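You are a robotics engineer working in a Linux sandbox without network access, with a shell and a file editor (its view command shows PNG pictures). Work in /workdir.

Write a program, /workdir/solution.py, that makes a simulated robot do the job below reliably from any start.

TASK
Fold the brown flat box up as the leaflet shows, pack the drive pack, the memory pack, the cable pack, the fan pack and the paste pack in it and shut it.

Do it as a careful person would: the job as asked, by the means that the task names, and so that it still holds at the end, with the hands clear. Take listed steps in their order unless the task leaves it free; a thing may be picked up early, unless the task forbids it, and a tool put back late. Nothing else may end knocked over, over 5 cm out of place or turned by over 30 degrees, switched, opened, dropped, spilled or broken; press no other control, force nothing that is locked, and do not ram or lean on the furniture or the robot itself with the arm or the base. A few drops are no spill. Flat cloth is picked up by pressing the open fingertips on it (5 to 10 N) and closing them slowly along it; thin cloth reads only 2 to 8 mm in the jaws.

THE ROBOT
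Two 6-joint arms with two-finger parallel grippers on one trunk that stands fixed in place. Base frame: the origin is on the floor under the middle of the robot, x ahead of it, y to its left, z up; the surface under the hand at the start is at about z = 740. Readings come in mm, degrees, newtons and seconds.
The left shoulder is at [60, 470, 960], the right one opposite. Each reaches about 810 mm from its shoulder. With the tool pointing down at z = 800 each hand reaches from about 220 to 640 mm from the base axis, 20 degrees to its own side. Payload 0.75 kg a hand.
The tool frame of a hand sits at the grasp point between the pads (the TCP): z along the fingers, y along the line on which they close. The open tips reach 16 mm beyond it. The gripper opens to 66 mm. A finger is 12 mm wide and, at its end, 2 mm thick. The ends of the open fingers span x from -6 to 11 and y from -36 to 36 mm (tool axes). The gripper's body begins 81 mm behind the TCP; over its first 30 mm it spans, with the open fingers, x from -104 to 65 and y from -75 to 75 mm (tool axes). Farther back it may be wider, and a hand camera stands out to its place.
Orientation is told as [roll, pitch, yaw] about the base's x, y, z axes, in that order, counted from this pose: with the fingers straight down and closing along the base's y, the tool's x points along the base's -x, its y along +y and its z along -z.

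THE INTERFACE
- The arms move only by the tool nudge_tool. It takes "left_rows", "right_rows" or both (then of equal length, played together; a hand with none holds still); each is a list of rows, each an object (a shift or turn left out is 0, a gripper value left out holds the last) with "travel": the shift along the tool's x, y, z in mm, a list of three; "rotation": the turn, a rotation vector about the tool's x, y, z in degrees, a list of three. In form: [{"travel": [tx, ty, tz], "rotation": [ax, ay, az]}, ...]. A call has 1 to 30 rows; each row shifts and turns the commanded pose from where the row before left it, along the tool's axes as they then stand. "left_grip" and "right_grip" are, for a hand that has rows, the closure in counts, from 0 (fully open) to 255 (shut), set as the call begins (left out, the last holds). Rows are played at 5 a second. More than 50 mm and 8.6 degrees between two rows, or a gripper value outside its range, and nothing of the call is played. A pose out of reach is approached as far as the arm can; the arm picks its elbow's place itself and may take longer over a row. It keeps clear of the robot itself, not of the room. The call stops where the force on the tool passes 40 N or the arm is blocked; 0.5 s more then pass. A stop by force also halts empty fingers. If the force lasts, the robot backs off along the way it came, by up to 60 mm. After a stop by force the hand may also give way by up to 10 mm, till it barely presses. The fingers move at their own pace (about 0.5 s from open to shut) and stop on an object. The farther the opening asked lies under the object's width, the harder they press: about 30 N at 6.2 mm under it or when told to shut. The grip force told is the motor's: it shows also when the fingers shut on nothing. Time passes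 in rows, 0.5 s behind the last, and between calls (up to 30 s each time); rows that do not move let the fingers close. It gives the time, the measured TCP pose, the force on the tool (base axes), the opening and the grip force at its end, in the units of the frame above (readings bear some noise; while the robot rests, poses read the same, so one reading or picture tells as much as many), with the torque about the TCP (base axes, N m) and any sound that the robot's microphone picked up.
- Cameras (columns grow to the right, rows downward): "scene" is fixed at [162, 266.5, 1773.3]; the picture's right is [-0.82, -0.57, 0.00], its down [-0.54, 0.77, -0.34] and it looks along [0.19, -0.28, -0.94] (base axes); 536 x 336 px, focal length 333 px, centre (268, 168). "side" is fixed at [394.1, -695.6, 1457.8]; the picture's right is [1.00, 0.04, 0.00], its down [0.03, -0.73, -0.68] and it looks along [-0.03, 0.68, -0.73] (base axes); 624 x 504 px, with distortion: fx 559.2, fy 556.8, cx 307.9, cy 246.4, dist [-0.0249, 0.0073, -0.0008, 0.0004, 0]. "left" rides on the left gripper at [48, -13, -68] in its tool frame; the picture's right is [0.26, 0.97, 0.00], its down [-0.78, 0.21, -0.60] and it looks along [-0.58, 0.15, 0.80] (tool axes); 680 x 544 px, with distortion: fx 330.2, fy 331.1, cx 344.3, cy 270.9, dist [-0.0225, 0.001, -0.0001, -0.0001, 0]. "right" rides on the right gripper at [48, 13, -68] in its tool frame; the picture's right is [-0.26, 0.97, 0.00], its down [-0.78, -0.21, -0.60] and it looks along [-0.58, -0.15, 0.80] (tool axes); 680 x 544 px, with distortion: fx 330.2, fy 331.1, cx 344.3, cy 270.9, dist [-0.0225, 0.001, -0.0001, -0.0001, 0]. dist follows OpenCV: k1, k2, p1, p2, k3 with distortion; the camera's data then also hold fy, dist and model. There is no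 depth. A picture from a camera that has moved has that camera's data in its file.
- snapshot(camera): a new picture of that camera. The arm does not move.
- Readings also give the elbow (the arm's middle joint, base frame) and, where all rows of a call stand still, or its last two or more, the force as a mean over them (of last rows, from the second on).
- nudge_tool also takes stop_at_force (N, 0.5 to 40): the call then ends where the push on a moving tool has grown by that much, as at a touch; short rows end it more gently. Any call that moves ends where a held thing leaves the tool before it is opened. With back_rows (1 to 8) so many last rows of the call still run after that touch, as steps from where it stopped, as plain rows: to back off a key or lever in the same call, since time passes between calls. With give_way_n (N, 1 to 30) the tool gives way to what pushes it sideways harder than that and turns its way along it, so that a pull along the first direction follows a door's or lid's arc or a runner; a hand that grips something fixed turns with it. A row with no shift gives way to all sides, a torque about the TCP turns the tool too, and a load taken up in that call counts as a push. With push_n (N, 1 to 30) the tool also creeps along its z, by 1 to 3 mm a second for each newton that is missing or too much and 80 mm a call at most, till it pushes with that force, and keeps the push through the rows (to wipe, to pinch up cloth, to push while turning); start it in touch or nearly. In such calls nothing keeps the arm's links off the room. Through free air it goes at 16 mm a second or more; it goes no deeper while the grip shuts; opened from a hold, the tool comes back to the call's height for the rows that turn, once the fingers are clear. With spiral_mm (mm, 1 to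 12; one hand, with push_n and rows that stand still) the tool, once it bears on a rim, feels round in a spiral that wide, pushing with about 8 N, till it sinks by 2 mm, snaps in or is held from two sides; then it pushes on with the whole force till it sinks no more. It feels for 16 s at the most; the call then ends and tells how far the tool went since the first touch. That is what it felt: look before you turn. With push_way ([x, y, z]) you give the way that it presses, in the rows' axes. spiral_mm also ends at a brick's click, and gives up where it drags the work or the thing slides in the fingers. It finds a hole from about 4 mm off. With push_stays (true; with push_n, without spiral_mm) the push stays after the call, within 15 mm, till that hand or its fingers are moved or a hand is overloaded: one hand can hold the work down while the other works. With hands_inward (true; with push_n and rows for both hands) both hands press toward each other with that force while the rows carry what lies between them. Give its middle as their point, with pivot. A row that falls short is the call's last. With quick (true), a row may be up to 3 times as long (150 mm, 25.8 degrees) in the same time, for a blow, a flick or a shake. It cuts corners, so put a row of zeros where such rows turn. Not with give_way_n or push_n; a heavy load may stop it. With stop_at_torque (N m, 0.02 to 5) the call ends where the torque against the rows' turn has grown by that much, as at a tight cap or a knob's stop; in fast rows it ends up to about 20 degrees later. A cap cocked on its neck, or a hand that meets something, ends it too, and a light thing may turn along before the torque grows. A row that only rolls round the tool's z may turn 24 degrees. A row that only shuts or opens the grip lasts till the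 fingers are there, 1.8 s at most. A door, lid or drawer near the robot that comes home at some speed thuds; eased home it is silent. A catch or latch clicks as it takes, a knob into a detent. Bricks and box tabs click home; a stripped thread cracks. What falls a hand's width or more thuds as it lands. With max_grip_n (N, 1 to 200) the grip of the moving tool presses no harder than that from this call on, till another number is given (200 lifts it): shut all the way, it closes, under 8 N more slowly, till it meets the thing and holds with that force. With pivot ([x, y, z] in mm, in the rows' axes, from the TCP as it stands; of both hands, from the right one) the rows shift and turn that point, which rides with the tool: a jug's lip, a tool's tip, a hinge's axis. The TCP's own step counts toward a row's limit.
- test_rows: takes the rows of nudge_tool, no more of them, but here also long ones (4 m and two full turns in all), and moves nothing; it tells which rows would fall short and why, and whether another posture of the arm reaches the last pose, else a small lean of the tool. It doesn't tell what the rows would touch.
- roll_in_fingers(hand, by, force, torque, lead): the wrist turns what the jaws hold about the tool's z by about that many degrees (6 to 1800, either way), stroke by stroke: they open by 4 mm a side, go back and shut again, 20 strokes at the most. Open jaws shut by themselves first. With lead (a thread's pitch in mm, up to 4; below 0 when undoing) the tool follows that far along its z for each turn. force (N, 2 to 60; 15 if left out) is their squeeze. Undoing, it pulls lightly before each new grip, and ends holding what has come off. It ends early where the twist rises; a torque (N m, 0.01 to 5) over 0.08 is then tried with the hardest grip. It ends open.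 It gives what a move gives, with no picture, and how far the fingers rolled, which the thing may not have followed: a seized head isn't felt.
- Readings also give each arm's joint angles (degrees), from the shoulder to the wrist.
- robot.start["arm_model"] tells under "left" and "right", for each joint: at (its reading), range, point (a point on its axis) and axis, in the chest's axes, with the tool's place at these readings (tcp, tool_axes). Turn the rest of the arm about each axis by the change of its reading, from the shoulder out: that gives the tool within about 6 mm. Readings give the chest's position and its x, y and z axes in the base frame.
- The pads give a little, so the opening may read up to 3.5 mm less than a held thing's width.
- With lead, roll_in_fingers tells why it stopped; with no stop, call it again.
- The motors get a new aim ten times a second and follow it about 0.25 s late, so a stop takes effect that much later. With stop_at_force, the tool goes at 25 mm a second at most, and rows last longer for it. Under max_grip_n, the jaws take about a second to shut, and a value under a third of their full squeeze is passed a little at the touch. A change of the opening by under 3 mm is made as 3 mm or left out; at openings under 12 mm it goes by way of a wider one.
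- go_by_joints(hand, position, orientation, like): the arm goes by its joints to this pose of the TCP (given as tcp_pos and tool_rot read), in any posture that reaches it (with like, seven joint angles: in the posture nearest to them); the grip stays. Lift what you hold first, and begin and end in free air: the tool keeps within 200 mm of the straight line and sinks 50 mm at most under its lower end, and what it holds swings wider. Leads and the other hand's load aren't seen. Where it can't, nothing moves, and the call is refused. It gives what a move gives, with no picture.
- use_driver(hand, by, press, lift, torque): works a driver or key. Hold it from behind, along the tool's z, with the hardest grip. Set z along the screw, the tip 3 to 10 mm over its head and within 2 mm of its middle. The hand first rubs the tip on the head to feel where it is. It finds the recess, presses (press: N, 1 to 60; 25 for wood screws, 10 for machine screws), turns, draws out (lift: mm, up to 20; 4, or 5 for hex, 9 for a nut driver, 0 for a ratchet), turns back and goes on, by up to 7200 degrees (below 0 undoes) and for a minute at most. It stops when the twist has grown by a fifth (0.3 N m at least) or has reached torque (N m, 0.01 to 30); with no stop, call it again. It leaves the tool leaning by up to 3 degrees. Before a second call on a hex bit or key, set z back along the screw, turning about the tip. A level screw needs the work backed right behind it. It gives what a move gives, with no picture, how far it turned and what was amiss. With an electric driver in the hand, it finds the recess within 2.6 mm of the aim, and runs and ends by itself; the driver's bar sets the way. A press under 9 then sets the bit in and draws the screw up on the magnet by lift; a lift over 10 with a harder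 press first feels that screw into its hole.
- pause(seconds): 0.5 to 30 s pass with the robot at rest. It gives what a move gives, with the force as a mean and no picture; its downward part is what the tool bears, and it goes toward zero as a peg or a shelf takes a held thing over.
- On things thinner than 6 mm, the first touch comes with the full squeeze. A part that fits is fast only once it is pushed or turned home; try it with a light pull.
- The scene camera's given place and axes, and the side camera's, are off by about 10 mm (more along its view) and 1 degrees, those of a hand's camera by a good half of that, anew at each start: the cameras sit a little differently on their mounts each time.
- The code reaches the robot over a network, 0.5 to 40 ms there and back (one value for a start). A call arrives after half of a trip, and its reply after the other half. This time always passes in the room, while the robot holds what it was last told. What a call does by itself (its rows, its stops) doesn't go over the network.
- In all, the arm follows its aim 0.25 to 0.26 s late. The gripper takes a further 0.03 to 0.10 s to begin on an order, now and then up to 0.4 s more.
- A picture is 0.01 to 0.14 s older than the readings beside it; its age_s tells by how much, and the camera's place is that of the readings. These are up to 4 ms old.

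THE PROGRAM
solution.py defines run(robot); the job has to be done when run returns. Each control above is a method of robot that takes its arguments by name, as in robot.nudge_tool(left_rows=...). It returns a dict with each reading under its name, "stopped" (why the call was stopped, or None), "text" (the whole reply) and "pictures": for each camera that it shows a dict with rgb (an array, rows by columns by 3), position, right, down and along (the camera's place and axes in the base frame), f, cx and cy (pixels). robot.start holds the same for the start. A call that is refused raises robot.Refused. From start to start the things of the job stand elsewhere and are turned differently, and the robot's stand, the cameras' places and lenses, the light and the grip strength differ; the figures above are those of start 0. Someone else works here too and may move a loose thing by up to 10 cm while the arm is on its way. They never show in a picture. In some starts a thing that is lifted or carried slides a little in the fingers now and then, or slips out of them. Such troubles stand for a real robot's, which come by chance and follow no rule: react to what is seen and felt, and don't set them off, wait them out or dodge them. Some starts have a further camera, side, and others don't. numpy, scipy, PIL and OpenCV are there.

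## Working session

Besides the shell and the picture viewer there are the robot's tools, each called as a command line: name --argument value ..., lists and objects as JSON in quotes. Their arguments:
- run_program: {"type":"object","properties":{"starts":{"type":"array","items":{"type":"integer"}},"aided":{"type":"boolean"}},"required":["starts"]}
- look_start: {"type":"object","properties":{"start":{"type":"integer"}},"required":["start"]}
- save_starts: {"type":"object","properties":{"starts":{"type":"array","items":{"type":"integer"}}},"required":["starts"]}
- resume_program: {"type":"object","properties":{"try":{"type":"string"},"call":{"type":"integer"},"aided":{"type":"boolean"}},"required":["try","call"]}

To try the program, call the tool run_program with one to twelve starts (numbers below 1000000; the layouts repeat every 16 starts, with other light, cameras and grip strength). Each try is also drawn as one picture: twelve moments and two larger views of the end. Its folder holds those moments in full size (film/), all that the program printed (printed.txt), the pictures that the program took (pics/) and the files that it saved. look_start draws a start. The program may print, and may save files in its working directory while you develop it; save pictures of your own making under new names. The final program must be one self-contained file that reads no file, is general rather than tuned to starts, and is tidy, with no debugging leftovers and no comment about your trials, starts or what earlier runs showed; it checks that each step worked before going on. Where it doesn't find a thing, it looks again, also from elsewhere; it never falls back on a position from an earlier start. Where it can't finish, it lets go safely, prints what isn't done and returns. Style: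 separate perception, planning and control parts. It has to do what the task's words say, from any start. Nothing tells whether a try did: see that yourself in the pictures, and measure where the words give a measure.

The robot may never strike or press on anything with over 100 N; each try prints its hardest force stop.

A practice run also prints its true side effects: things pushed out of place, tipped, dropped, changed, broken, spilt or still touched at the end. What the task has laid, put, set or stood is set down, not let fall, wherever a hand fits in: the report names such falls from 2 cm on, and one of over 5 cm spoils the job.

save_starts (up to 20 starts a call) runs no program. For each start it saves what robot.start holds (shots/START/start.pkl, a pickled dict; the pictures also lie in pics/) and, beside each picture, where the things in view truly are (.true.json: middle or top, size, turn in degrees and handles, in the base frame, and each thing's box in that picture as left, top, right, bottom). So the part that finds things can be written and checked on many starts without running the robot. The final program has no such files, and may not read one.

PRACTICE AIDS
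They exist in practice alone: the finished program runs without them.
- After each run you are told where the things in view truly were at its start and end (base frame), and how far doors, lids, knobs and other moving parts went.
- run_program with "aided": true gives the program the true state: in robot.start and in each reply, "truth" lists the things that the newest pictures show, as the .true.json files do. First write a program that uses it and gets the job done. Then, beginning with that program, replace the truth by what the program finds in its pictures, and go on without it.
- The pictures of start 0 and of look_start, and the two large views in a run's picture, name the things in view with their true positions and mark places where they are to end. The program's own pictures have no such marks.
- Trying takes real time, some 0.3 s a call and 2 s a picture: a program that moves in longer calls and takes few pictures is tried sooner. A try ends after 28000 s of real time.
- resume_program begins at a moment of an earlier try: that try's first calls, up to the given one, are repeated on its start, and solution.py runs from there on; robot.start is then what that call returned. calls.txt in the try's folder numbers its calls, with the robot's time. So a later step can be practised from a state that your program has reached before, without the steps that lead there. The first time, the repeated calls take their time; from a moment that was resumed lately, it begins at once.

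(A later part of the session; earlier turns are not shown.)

```bash
cd /workdir; cat src/b_see.py; cat dev/harness.py dev/go.sh dev/mk.py dev/dry.py dev/lg.sh dev/x7.py dev/x8.py
```

```text
# ============================================================ perception

class Picture:
    """A camera's picture and lens; `given` is the camera's pose as the robot tells it."""

    def __init__(self, name, data):
        self.name = name
        self.rgb = cv2.GaussianBlur(np.asarray(data["rgb"], np.float32), (0, 0), 0.8)
        axes = np.column_stack([data["right"], data["down"], data["along"]])
        self.given = rigid(data["position"], Rotation.from_matrix(axes).as_matrix())
        self.focal = np.array([data["f"], data.get("fy", data["f"])], float)
        self.centre = np.array([data["cx"], data["cy"]], float)
        self.radial = (0.0, 0.0) if data.get("dist") is None else data["dist"][:2]
        self.size = np.array(self.rgb.shape[1::-1])
        self.warmth = (self.rgb[..., 0] - self.rgb[..., 2]) / (self.rgb.sum(2) + 10)

    def project(self, camera, points):
        """Pixels of points in space; points behind or far beside the camera land outside the picture."""
        seen = (np.asarray(points, float) - camera[:3, 3]) @ camera[:3, :3]
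        flat = seen[..., :2] / np.maximum(seen[..., 2:], 1.0)
        square = np.minimum((flat ** 2).sum(-1, keepdims=True), 3.0)
        return flat * (1 + self.radial[0] * square + self.radial[1] * square ** 2) * self.focal + self.centre

    def holds(self, pixels, margin=0):
        return ((pixels >= margin) & (pixels <= self.size - 1 - margin)).all(-1)


def sample(image, pixels, outside=np.nan):
    return map_coordinates(image, [pixels[..., 1], pixels[..., 0]], order=1, cval=outside)


def image_normals(picture, camera, points, tangents, outward):
    """Pixels of points on edges, and there the edges' outward normals in the picture."""
    pixels = picture.project(camera, points)
    along = picture.project(camera, points + tangents) - pixels
    normals = unit(along[:, ::-1] * [1, -1] + 1e-9)
    way = ((picture.project(camera, points + outward) - pixels) * normals).sum(1)
    return pixels, normals * np.where(way < 0, -1, 1)[:, None]


def find_edges(score, pixels, normals, reach, run=5):
    """How far along each normal the score drops from 1 to 0, nearest such place first; nan for none."""
    steps = np.arange(-reach - run, reach + run + 1)
    profile = sample(score, pixels[:, None] + steps[None, :, None] * normals[:, None])

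    def at(offset):
        return profile[:, run + offset:run + offset + 2 * reach]

    with np.errstate(invalid="ignore", divide="ignore"):
        crossing = (at(0) >= 0.5) & (at(1) < 0.5)
        for offset in (run - 1, run):
            crossing &= (at(1 - offset) > 0.62) & (at(offset) < 0.38)
        place = steps[run:run + 2 * reach] + (at(0) - 0.5) / (at(0) - at(1))
    best = np.where(crossing, np.abs(place), np.inf).argmin(1)
    rows = np.arange(len(pixels))
    return np.where(crossing[rows, best], place[rows, best], np.nan)


def edge_samples(outline, spacing):
    """Points along a polyline, with its direction at each."""
    points, ways = [], []
    for start, end in zip(outline[:-1], outline[1:]):
        length = np.linalg.norm(end - start)
        count = int(length // spacing)
        for share in (np.arange(count) + 0.5) / max(count, 1):
            points.append(start + share * (end - start))
            ways.append((end - start) / length)
    return np.array(points).reshape(-1, 3), np.array(ways).reshape(-1, 3)


# The open fingers' outlines in the right tool's frame, as its camera sees them.
FINGER_OUTLINES = np.array([[[14.0, -44.2, -9.4], [8.6, -33.3, 16.4], [-1.0, -32.6, 15.2], [-14.8, -36.6, -22.0]],
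                            [[-14.0, 36.1, -22.0], [-0.6, 32.4, 14.6], [9.2, 32.8, 15.5], [14.4, 43.2, -9.5]]])


def measure_mount(hand, pictures, mount):
    """How a hand's camera really sits on it, from the dark fingers in its pictures: change and covariance."""
    grey = np.percentile([picture.rgb.max(2) for picture in pictures], 65, axis=0)
    dark, light = np.percentile(grey, (12, 70))
    score = np.clip((light - grey) / (light - dark), -0.2, 1.2)
    points, tangents, outward = [], [], []
    for outline in FINGER_OUTLINES * [1, MIRROR[hand], 1]:
        found, ways = edge_samples(outline, 2.0)
        points.append(found)
        tangents.append(ways)
        outward.append(unit(found - (0.7 * outline[1:3].mean(0) + 0.3 * outline[[0, 3]].mean(0))))
    points, tangents, outward = (np.vstack(part) for part in (points, tangents, outward))
    lens = pictures[0]
    _, normals = image_normals(lens, mount, points, tangents, outward)
    shifts = np.array(list(itertools.product(np.arange(-20, 21, 1.6), repeat=3)))
    pixels = lens.project(mount, points - (shifts @ mount[:3, :3].T)[:, None])
    contrast = sample(score, pixels - 5 * normals, 0.5) - sample(score, pixels + 5 * normals, 0.5)
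    change = np.r_[shifts[contrast.mean(1).argmax()], 0, 0, 0]
    spread = np.array([10, 10, 10, 0.45, 0.45, 0.45])
    for reach in (10, 5, 4):
        pixels, normals = image_normals(lens, nudged(mount, change), points, tangents, outward)
        offsets = find_edges(score, pixels, normals, reach, run=4)
        good = np.isfinite(offsets)
        if good.sum() < 20:
            return np.zeros(6), np.diag(spread ** 2)

        def misses(values):
            moved = lens.project(nudged(mount, values), points) - pixels
            return np.r_[((moved * normals).sum(1) - offsets)[good] / 1.5, values / spread]

        result = least_squares(misses, change, loss="soft_l1")
        change = result.x
    return change, np.linalg.inv(result.jac.T @ result.jac) + np.diag([0.4, 0.4, 0.4, 0, 0, 0]) ** 2


def panel_samples(name):
    corners = SLABS[name][:len(SLABS[name]) // 2]
    return edge_samples(np.vstack([corners, corners[:1]]), 6.0)


def panel_surface(name):
    """Points all over a panel."""
    outline = SLABS[name][:len(SLABS[name]) // 2, :2].astype(np.float32)
    low, high = outline.min(0), outline.max(0)
    inside = [(u, v, 0) for u in np.arange(low[0] + 7, high[0], 14) for v in np.arange(low[1] + 7, high[1], 14)
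              if cv2.pointPolygonTest(outline, (float(u), float(v)), False) > 0]
    return np.vstack([panel_samples(name)[0], np.reshape(inside, (-1, 3))]) + Z * CARD / 2


EDGES = {name: panel_samples(name) for name in PANELS}
SURFACE = {name: panel_surface(name) for name in PANELS}


def draw_solids(picture, camera, solids, shrink=1):
    """A mask of convex solids, each given by its corners."""
    mask = np.zeros(picture.size[::-1] // shrink, np.uint8)
    for corners in solids:
        depth = (corners - camera[:3, 3]) @ camera[:3, 2] - 15.0
        if depth.min() < 0:
            front, behind = np.nonzero(depth > 0)[0], np.nonzero(depth <= 0)[0]
            cuts = [corners[i] + (corners[j] - corners[i]) * depth[i] / (depth[i] - depth[j])
                    for i in front for j in behind]
            corners = np.array([*corners[front], *cuts])
        if len(corners):
            pixels = np.clip((picture.project(camera, corners) + 0.5) / shrink - 0.5, -3e4, 3e4)
            cv2.fillConvexPoly(mask, cv2.convexHull(np.round(pixels * 8).astype(np.int32)), 1, shift=3)
    return mask


class Scene:
    """What is known of the arms' and cameras' errors, the box's place and its creases, as one Gaussian."""

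    JOINTS = {"left": slice(0, 6), "right": slice(6, 12)}
    CAMERA = {"left": slice(12, 18), "right": slice(18, 24), "scene": slice(24, 30)}
    PLACE = slice(30, 33)
    ANGLE = {name: 33 + i for i, name in enumerate(CREASES)}
    JITTER = slice(33 + len(CREASES), 39 + len(CREASES))          # of the camera, in one picture

    def __init__(self, start):
        self.mean = np.zeros(self.JITTER.stop)
        spread = np.full(self.JITTER.stop, 0.02)
        self.mount = {}
        for hand in HANDS:
            self.mount[hand] = inverse(read_pose(start, hand)) @ Picture(hand, start["pictures"][hand]).given
            spread[self.JOINTS[hand]] = [1.0, 0.7, 0.7, 2.5, 2.0, 1.5]
            spread[self.CAMERA[hand]] = [8, 8, 8, 0.5, 0.5, 0.5]
        spread[self.CAMERA["scene"]] = [10, 10, 18, 1, 1, 1]
        self.covariance = np.diag(spread ** 2)
        self.tones = {}

    # ---- what is believed

    @property
    def place(self):
        return self.mean[self.PLACE].copy()

    @property
    def frame(self):
        return box_frame(*self.place)

    @property
    def angles(self):
        return {name: self.mean[index] for name, index in self.ANGLE.items()}

    @property
    def panels(self):
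        return fold(self.frame, self.angles)

    def solids(self, frame=None, angles=None):
        poses = fold(self.frame if frame is None else frame, {**self.angles, **(angles or {})})
        return [apply(poses[name], SLABS[name]) for name in PANELS]

    def obstacles(self, without=()):
        return np.zeros((0, 3))

    def joint_errors(self, hand):
        return self.mean[self.JOINTS[hand]]

    def true_joints(self, picture):
        return solve(picture.name, picture.given @ inverse(self.mount[picture.name])) + self.joint_errors(picture.name)

    def camera(self, picture):
        """Where the camera really stood."""
        pose = picture.given
        if picture.name in HANDS:
            pose = forward(picture.name, self.true_joints(picture))[0] @ self.mount[picture.name]
        return nudged(pose, self.mean[self.CAMERA[picture.name]] + self.mean[self.JITTER])

    def assume(self, part, mean, covariance):
        """Forget what was known of this part of the state."""
        index = np.atleast_1d(np.arange(len(self.mean))[part])
        self.mean[index] = mean
        self.covariance[index, :] = 0
        self.covariance[:, index] = 0
        self.covariance[np.ix_(index, index)] = covariance

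    def expect_place(self, place=None, shift=8.0, swing=3.0):
        self.assume(self.PLACE, self.place if place is None else place, np.diag([shift, shift, swing]) ** 2)

    def expect_angle(self, name, angle, spread=4.0):
        self.assume(self.ANGLE[name], angle, spread ** 2)

    # ---- telling card from table

    def learn_tones(self, pictures):
        """Note how warm table and card look to a camera, from where the box is believed to lie."""
        card, table = [], []
        for picture in pictures:
            mask = draw_solids(picture, self.camera(picture), self.solids())
            lit = picture.rgb.max(2) > 0.5 * np.percentile(picture.rgb.max(2), 70)
            around = cv2.dilate(mask, np.ones((picture.size[0] // 8,) * 2, np.uint8)) > mask
            card.append(picture.warmth[(mask > 0) & lit])
            table.append(picture.warmth[around & lit])
        card, table = np.median(np.concatenate(card)), np.concatenate(table)
        self.tones[pictures[0].name] = np.median(table[table < np.percentile(table, 10) + 0.06]), card

    def cardness(self, picture):
        """1 on card, 0 on the table and nan where the picture is too dark to tell."""
        table, card = self.tones[picture.name]
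        brightness = picture.rgb.max(2)
        score = (picture.warmth - table) / (card - table)
        return np.where(brightness > 0.3 * np.percentile(brightness, 75), score, np.nan)

    def votes(self, picture, shrink):
        score = np.nan_to_num(self.cardness(picture), nan=0.5)
        votes = (np.abs(score - 1) < 0.3).astype(np.float32) - (score < 0.3)
        return cv2.resize(votes, tuple(picture.size // shrink), interpolation=cv2.INTER_AREA)

    # ---- searching

    def search_blank(self, picture):
        """Find the flat blank anywhere on the table in the scene camera's picture."""
        cell = 4.0
        grid = np.stack(np.meshgrid(np.arange(-150, 1000, cell), np.arange(-750, 750, cell), [TABLE]), -1)[:, :, 0]
        pixels = picture.project(self.camera(picture), grid)
        warmth, brightness = sample(picture.warmth, pixels), sample(picture.rgb.max(2), pixels)
        middle = (np.abs(grid[..., 0] - 440) < 140) & (np.abs(grid[..., 1]) < 500) & np.isfinite(warmth)
        lit = np.nan_to_num(brightness) > 0.4 * np.median(brightness[middle])
        table, card = np.percentile(warmth[middle & lit], (20, 80))
        score = np.where(lit, (warmth - table) / (card - table), 0.5)
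        votes = (np.abs(score - 1) < 0.3).astype(np.float32) - (score < 0.3)
        best = (-np.inf,)
        for yaw in range(0, 360, 3):
            template = np.zeros((201, 201), np.uint8)
            for corners in self.solids(box_frame(0, 0, yaw)):
                cv2.fillConvexPoly(template, cv2.convexHull(np.round(corners[:, :2] / cell + 100).astype(np.int32)), 1)
            rim = cv2.dilate(template, np.ones((11, 11), np.uint8)) - template
            match = cv2.filter2D(votes, -1, template.astype(np.float32) - rim, borderType=cv2.BORDER_CONSTANT)
            at = np.unravel_index(match.argmax(), match.shape)
            best = max(best, (match[at] / (template.sum() + rim.sum()), *grid[at][:2], yaw))
        if best[0] < 0.35:
            return False
        self.expect_place(best[1:], 25.0, 4.0)
        self.learn_tones([picture])
        return True

    def agreement(self, pictures, choices):
        """For each choice of (place, angles): how well its outline fits the card seen in the pictures."""
        totals = np.zeros(len(choices))
        for picture in pictures:
            shrink = 1 if picture.name == "scene" else 4
            votes, camera = self.votes(picture, shrink), self.camera(picture)
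            for i, (place, angles) in enumerate(choices):
                mask = draw_solids(picture, camera, self.solids(box_frame(*place), angles), shrink)
                totals[i] += votes[mask > 0].sum()
        return totals

    # ---- fitting

    def outline(self, picture, camera):
        """The points on the box's outline in this picture: panel numbers, points, pixels and normals."""
        poses, parts = self.panels, []
        for number, name in enumerate(PANELS):
            points, tangents = EDGES[name]
            outward = np.cross(tangents, Z)
            view = apply(inverse(poses[name]), camera[:3, 3]) - points
            upper = ((view * outward).sum(1) > 0) != (view[:, 2] > 0)
            axes = poses[name][:3, :3].T
            bulge = outward + np.where(upper, 1, -1)[:, None] * Z
            parts.append((np.full(len(points), number), apply(poses[name], points + upper[:, None] * CARD * Z),
                          tangents @ axes, bulge @ axes))
        numbers, points, tangents, outward = (np.concatenate(part) for part in zip(*parts))
        pixels, normals = image_normals(picture, camera, points, tangents, outward)
        depth = (points - camera[:3, 3]) @ camera[:3, 2]
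        keep = picture.holds(pixels, 6) & (depth > 40)
        mask = draw_solids(picture, camera, self.solids()).astype(np.float32)
        gap = np.clip(4 * picture.focal[0] / np.maximum(depth, 40), 2.5, 12)[:, None]
        keep &= sample(mask, pixels + gap * normals, 0) + sample(mask, pixels + 2.5 * normals, 0) < 0.5
        return numbers[keep], points[keep], pixels[keep], normals[keep], depth[keep]

    def sensitivity(self, picture, camera, numbers, points, pixels, normals):
        """How far each outline point moves along its normal for a unit change in each part of the state."""
        slope = np.column_stack([((picture.project(camera, points + 0.1 * axis) - pixels) * normals).sum(1) * 10
                                 for axis in (X, Y, Z)])

        def swing(axis, about):
            return np.radians((np.cross(axis, points - about) * slope).sum(1))

        rows = np.zeros((len(points), len(self.mean)))
        own = np.column_stack([slope @ camera[:3, :3]] + [swing(axis, camera[:3, 3]) for axis in camera[:3, :3].T])
        rows[:, self.CAMERA[picture.name]] = rows[:, self.JITTER] = -own
        if picture.name in HANDS:
            _, axes, centres = forward(picture.name, self.true_joints(picture))
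            rows[:, self.JOINTS[picture.name]] = -np.column_stack([swing(*joint) for joint in zip(axes, centres)])
        rows[:, self.PLACE] = np.column_stack([slope[:, :2], swing(Z, self.frame[:3, 3])])
        poses = self.panels
        for number, name in enumerate(PANELS):
            while name != "floor":
                point, axis = crease_line(name)
                moved = swing(poses[name][:3, :3] @ axis, apply(poses[name], point))
                rows[numbers == number, self.ANGLE[name]] = moved[numbers == number]
                name = PANELS[name][0]
        return rows

    def fit(self, picture):
        """Bring the belief in line with the box's outline in a picture; tells how many points fit and don't."""
        jitter = [0.3] * 3 + [0.02] * 3 if picture.name == "scene" else [0.6] * 3 + [0.15] * 3
        self.assume(self.JITTER, 0, np.diag(jitter) ** 2)
        score, run = self.cardness(picture), 3 if picture.name == "scene" else 5
        prior, weight = self.mean.copy(), np.linalg.inv(self.covariance)
        doubt, information, fitting = None, weight, np.zeros(0, bool)
        for _ in range(9):
            camera = self.camera(picture)
            numbers, points, pixels, normals, depth = self.outline(picture, camera)
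            if len(points) < 8:
                break
            rows = self.sensitivity(picture, camera, numbers, points, pixels, normals)
            noise = np.hypot(0.5, 0.7 * picture.focal[0] / depth)
            if doubt is None:
                doubt = np.percentile(np.sqrt(((rows @ self.covariance) * rows).sum(1)), 90)
            offsets = find_edges(score, pixels, normals, int(np.clip(3 * doubt, 4, 60)), run)
            found = np.isfinite(offsets)
            rows, offsets, noise = rows[found], offsets[found], noise[found]
            width, step = np.maximum(noise, 0.5 * doubt), np.zeros(len(prior))
            for _ in range(4):
                trust = 0.4 / width ** 2 / (1 + ((offsets - rows @ step) / (1.5 * width)) ** 2)
                information = weight + (rows.T * trust) @ rows
                step = np.linalg.solve(information, (rows.T * trust) @ offsets + weight @ (prior - self.mean))
            self.mean += step
            fitting = np.abs(offsets - rows @ step) < 2 * noise
            doubt *= 0.55
        good, bad = int(fitting.sum()), int((~fitting).sum())
        if good < 15 or bad > 0.6 * good:
            self.mean = prior
            return 0, bad
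        self.covariance = np.linalg.inv(information)
        self.mean[self.JITTER] = 0
        return good, bad

import pickle,base64,builtins,copy,traceback
np.set_printoptions(precision=1,suppress=True,linewidth=200)
_LOG=open('log.txt','w')
def log(*a): builtins.print(*[round(float(x),1) if isinstance(x,(float,np.floating)) else x for x in a],file=_LOG,flush=True)
_SH={'brown flat box ':'','left ':'-','right ':'+','front ':'f','back ':'b','lid wing':'wing','lid flap':'flap',' ':''}
def _short(n):
    for a,c in _SH.items(): n=n.replace(a,c)
    return n
class Spy:
    def __init__(s,r,n=0): s.r=r; s.start=r.start; s.Refused=r.Refused; s.n=n; s.truth=r.start.get('truth'); s.clock=0; s.pics=0
    def __getattr__(s,k):
        def f(**kw):
            o=getattr(s.r,k)(**kw); s.n+=1; s.truth=o.get('truth',s.truth); s.clock=o.get('clock',s.clock)
            if k!='snapshot':
                ex=[l[:230] for l in o['text'].split('\n') if not l.startswith(('clock','left_','right_','chest','left joints','right joints','stops so far'))]
                if ex: log('  !!',s.n,ex)
            else: s.pics+=1
            return o
        return f
SPY=None;JOB=None
def T(tag='',only=None):
    if not SPY.truth: log(f'[{SPY.n}]',tag); return {}
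    D={t['name']:t for t in SPY.truth}; x=D.get('brown flat box')
    log(f'[{SPY.n}]',tag,(*map(round,x['centre']),round(x['yaw']),x['tilt']) if x else None,' '.join(f"{_short(n)}={t['now']:.0f}" for n,t in sorted(D.items()) if 'now' in t and abs(t['now'])>.5))
    return D
def S(h,at=TIP):
    a=JOB.arms[h]; F=JOB.scene.frame; r=JOB.arms.reply
    log('     ',h[0],'tip',apply(inverse(F)@a.pose,at),'err',F[:3,:3].T@(apply(a.pose,at)-apply(a.goal,at)),'rot',F[:3,:3].T@rotation_vector(a.pose[:3,:3]@a.goal[:3,:3].T),'F',np.round(F[:3,:3].T@r[h+'_force']).astype(int),'w',r[h+'_grip_width'],r[h+'_gripper_force'])
def TF():
    x={t['name']:t for t in SPY.truth or []}.get('brown flat box'); return JOB.scene.frame if x is None else box_frame(*x['centre'][:2],x['yaw'])
def N(tag,plan,hinge):
    h=plan.hand; A=JOB.arms; H=TF()@inverse(JOB.scene.frame)@hinge; t=apply(inverse(H)@A[h].pose,A[h].contact); f=H[:3,:3].T@A.reply[h+'_force']
    T('%s tip(r%.0f,%.0f° y%.0f) F%.0f,%.0f w%.0f/%.0f |'%(tag,np.hypot(t[0],t[2]),math.degrees(math.atan2(t[2],t[0])),t[1],f[0],f[2],A.opening(h),A.reply[h+'_gripper_force']))
def B(tag=''):
    s=JOB.scene; log('      est',tag,s.place,' '.join(f'{n}={a:.0f}' for n,a in s.angles.items() if abs(a)>1))
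def CK(name):
    JOB.arms.robot=None; pickle.dump((SPY.n,_state(JOB)),open(f'ck_{name}.pkl','wb')); JOB.arms.robot=SPY; log('CK',name,SPY.n,'t',SPY.clock,'pics',SPY.pics)
def _state(j):
    return dict(job={k:v for k,v in vars(j).items() if k not in('scene','arms')},scene=vars(j.scene),arms={k:v for k,v in vars(j.arms).items() if k not in('scene','robot','arm')},arm={h:{k:v for k,v in vars(j.arms[h]).items() if k!='scene'} for h in HANDS})
def begin(robot):
    global SPY,JOB
    if RESUME is None:
        SPY=Spy(robot); JOB=Job(SPY); return JOB
    n,st=pickle.loads(base64.b64decode(RESUME)); SPY=Spy(robot,n); j=JOB=Job.__new__(Job); vars(j).update(st['job'])
    j.scene=Scene.__new__(Scene); vars(j.scene).update(st['scene']); j.arms=Arms.__new__(Arms); vars(j.arms).update(st['arms'],scene=j.scene,robot=SPY,arm={})
    for h in HANDS: a=j.arms.arm[h]=Arm(h,j.scene); vars(a).update(st['arm'][h])
    return j
def run(robot):
    j=begin(robot)
    try: main(j)
    except Exception: log(traceback.format_exc()[-900:])
def verbose(j):
    mv=j.arms.move
    def m(paths,*a,**k):
        r=mv(paths,*a,**k); A=j.arms; F=TF(); R=F[:3,:3].T; o=[]
        if k.get('free'): return r
        for h in paths:
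            a=A[h]; p=apply(a.pose,a.contact)
            o.append('%s tip%s err%s want%s F%s'%(h[0],*[str(np.round(x).astype(int).tolist()).replace(' ','') for x in(apply(inverse(F),p),R@(p-apply(a.goal,a.contact)),R@a.force,-R@A.reply[h+'_force'])]))
        T(' '.join(o)); return r
    j.arms.move=m
_TN={'left side':'side-','right side':'side+','left front ear':'front ear-','right front ear':'front ear+','left back ear':'back ear-','right back ear':'back ear+','front wall':'front','wall top':'ridge','inner wall':'inner','back wall':'back','lid':'lid','lid flap':'flap','left lid wing':'wing-','right lid wing':'wing+'}
def true_angles():
    return {_TN[t['name'][15:]]:t['now'] for t in SPY.truth or [] if 'now' in t and t['name'][15:] in _TN}
def sync():
    for n,a in true_angles().items(): JOB.scene.expect_angle(n,a,2)
#!/bin/bash
# go.sh start xN.py [run ck]: build, dry-run; a failed dry run leaves a solution.py that stops at once
cd /workdir/dev; s=$1; shift; python3 mk.py "$@" || { echo "(" > ../solution.py; exit; }
o=$(python3 dry.py $((s%16)) 2>&1); if echo "$o" | grep -q -E 'Error|Traceback|File "'; then echo "$o" | tail -12 | cut -c1-200; echo "(" > ../solution.py; else echo "$o" | grep -E 'DRY|noplan|FAIL' | sort | uniq -c | head -5; echo built; fi
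import sys,glob,base64,pickle
src=''.join(open(f).read() for f in sorted(glob.glob('/workdir/src/[a-y]_*.py')))
R=None
if len(sys.argv)>2:
    d=glob.glob(f'/workdir/runs/{sys.argv[2]}*/')[0]; raw=open(d+f'ck_{sys.argv[3]}.pkl','rb').read(); R=base64.b64encode(raw); print('resume',d,pickle.loads(raw)[0])
out=src+open('/workdir/dev/harness.py').read()+f'\nRESUME={R!r}\n'+open('/workdir/dev/'+sys.argv[1]).read()
compile(out,'solution.py','exec'); open('/workdir/solution.py','w').write(out)
"""dry.py [start]: run solution.py against a perfect kinematic robot whose pictures show the program's own belief"""
import sys,os,pickle,numpy as np,cv2
os.makedirs('/tmp/dry',exist_ok=True); os.chdir('/tmp/dry')
G={'__name__':'sol'}; exec(compile(open('/workdir/solution.py').read(),'solution.py','exec'),G)
from scipy.spatial.transform import Rotation as Rot
st=pickle.load(open(f'/workdir/shots/{sys.argv[1] if len(sys.argv)>1 else 5}/start.pkl','rb'))
class Fake:
    class Refused(Exception): pass
    def __init__(s):
        s.start=st; s.P={h:G['read_pose'](st,h) for h in G['HANDS']}; s.w={h:66. for h in s.P}; s.t=0; s.sync=G['RESUME'] is not None
        s.M={h:G['inverse'](s.P[h])@G['Picture'](h,st['pictures'][h]).given for h in s.P}
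    def fix(s):
        if s.sync:
            s.sync=False; A=pickle.loads(G['base64'].b64decode(G['RESUME']))[1]
            for h in s.P: s.P[h]=A['arm'][h]['aim'].copy(); s.w[h]=A['arms']['reply'][h+'_grip_width']
    def q(s,h):
        q=G['solve'](h,s.P[h]); return q+G['SAG']-G['STICTION']*G['JOB'].arms[h].way
    def truth(s):
        p=G['JOB'].scene.place; return [{'name':'brown flat box','centre':[p[0],p[1],741],'yaw':p[2],'tilt':0}]
    def reply(s):
        r={'clock':s.t,'text':'clock','stopped':None,'truth':s.truth()}
        for h in s.P:
            q=s.q(h); P=G['forward'](h,q)[0]
            r.update({h+'_tcp_pos':P[:3,3].tolist(),h+'_tool_rot':Rot.from_matrix(P[:3,:3]@G['TOOL_AT_ZERO']).as_euler('xyz',degrees=True).tolist(),h+'_force':[0,0,0],h+'_wrist_torque':[0,0,0],h+'_grip_width':s.w[h],h+'_gripper_force':0,h+'_joint angles':np.insert(q,2,0).tolist()})
        return r
    def nudge_tool(s,**k):
        s.fix()
        for h in s.P:
            for r in k.get(h+'_rows',[]):
                assert np.linalg.norm(r['travel'])<=50 and np.linalg.norm(r['rotation'])<=8.6
                s.P[h]=G['nudged'](s.P[h],np.r_[r['travel'],r['rotation']]); q=G['solve'](h,s.P[h])
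                if q is None or (q<G['JOINT_RANGE'][0]-5).any() or (q>G['JOINT_RANGE'][1]+5).any(): G['log']('DRY: row out of range',h,q)
            if h+'_grip' in k:
                w=66*(1-k[h+'_grip']/255); s.w[h]=w if w>1 else G.get('DRYW',lambda w:1.5)(s.w[h])
        s.t+=.5+.2*max(len(k.get(h+'_rows',[])) for h in s.P); return s.reply()
    def go_by_joints(s,hand,position,orientation,like=None):
        s.fix(); s.P[hand]=G['read_pose']({hand+'_tcp_pos':position,hand+'_tool_rot':orientation},hand); s.t+=2; return s.reply()
    def pause(s,seconds): s.fix(); s.t+=seconds; return s.reply()
    def snapshot(s,camera):
        s.fix(); d=dict(st['pictures'][camera]); sc=G['JOB'].scene
        if camera in s.P:
            C=G['forward'](camera,s.q(camera))[0]@s.M[camera]; d.update(position=C[:3,3],right=C[:3,0],down=C[:3,1],along=C[:3,2])
        if camera in s.P or 'scene' in sc.tones:
            p=G['Picture'](camera,d); m=G['draw_solids'](p,sc.camera(p),sc.solids()); t,c=sc.tones.get(camera,(-.12,.15))
            col=lambda f:np.array([100+155*f,100,100-155*f]); d['rgb']=np.where(m[...,None]>0,col(c),col(t)).astype(np.uint8)
        return {'pictures':{camera:d},'text':''}
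G['run'](Fake()); G['_LOG'].close(); L=open('log.txt').read().split('\n')
print('\n'.join(l for l in L if len(sys.argv)>2 or not l.startswith(('     ','[','cal ')) or 'File' in l))
#!/bin/bash
# print the log of the newest n runs
for d in $(ls -dt /workdir/runs/*/ | head -${1:-1} | sort); do echo "== $d"; cat $d/log.txt; done
def todo(j,plan,do,*a):
    if plan(j.scene,*a) is None: log('noplan',a); return
    do(*a); T(str(a)); sync()
def main(j):
    if RESUME is None: j.calibrate(); B(); CK('cal')
    todo(j,plan_flat_fold,j.fold_flat,'side-')
    j.carry_box((392,-50,0)); CK('one')
    todo(j,plan_flat_fold,j.fold_flat,'side+')
    CK('sides')
    for n in('back ear-','back ear+','front ear-','front ear+'): todo(j,plan_ear,j.fold_ear,n)
    CK('ears'); todo(j,plan_front,j.fold_front); CK('rolled'); j.look_at_box(*HANDS); T(); B()
def trial(j,name,P,push,step,lift=3):
    sc,A=j.scene,j.arms; plan=plan_flat_fold(sc,name)
    if plan is None: return None
    hold=plan.hold; hold.frame=sc.frame
    A.travel({plan.hand:plan.poses[0],hold.hand:hold.poses[1]},openings={h:WIDEST for h in HANDS})
    j.look_at_box(*HANDS); j.take_hold(hold,P); j.look_at_box(plan.hand)
    hinge,length=hinge_frame(sc.panels[PANELS[name][0]],name),LENGTH[kind(name)]
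    scoop,arm=plan.scoop,A[plan.hand]; arm.contact=scoop.contact(); F0=TF(); o=[]
    def rec():
        H=TF()@inverse(F0)@hinge; t=apply(inverse(H)@arm.pose,arm.contact); d=hinge[:3,:3].T@(H-hinge)[:3,3]; f=H[:3,:3].T@A.reply[plan.hand+'_force']
        o.append('%.0f°(r%.0f a%.0f y%.0f F%.0f,%.0f,%.0f d%.0f,%.0f)'%(true_angles().get(name,-9),np.hypot(t[0],t[2]),math.degrees(math.atan2(t[2],t[0])),t[1]-scoop.along,*f,*d[:2]))
    A.move({plan.hand:scoop.at(hinge,length+7,0,8)},free=True); A.settle(plan.hand,within=1.5)
    j.work(plan,[(scoop.at(hinge,length+6,0),-Z*3)],4.0)
    j.work(plan,[(scoop.at(hinge,length-1,0),hinge_force(hinge,0,p)-Z*3) for p in(3,push)],3.0); rec()
    j.work(plan,[(scoop.at(hinge,length-1,a),hinge_force(hinge,a,push,lift)) for a in(14,28,42)],step); rec()
    j.work(plan,[(scoop.at(hinge,length+b,a),NO_FORCE) for b,a in((0,42),(12,30))],8.0)
    H=A.reply[hold.hand+'_force'][2]; j.let_go(plan,plan.poses[0]); rest=true_angles().get(name,-9)
    log(name,plan.hand[0],'lean',scoop.lean,'hl%.0f'%math.degrees(math.acos(-hold.poses[0][2,2])),'H%.0f'%H,'P',P,'N',push,*o,'rest %.0f'%rest)
    sc.expect_angle(name,max(rest,0),2); j.look_at_box(plan.hand); return rest>5
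def main(j):
    j.calibrate()
    for n in('side-','side+','wing-','wing+','flap'):
        for v in((28,13,14.),(28,17,14.),(28,10,14.)):
            r=trial(j,n,*v)
            if r is None or r: break
```

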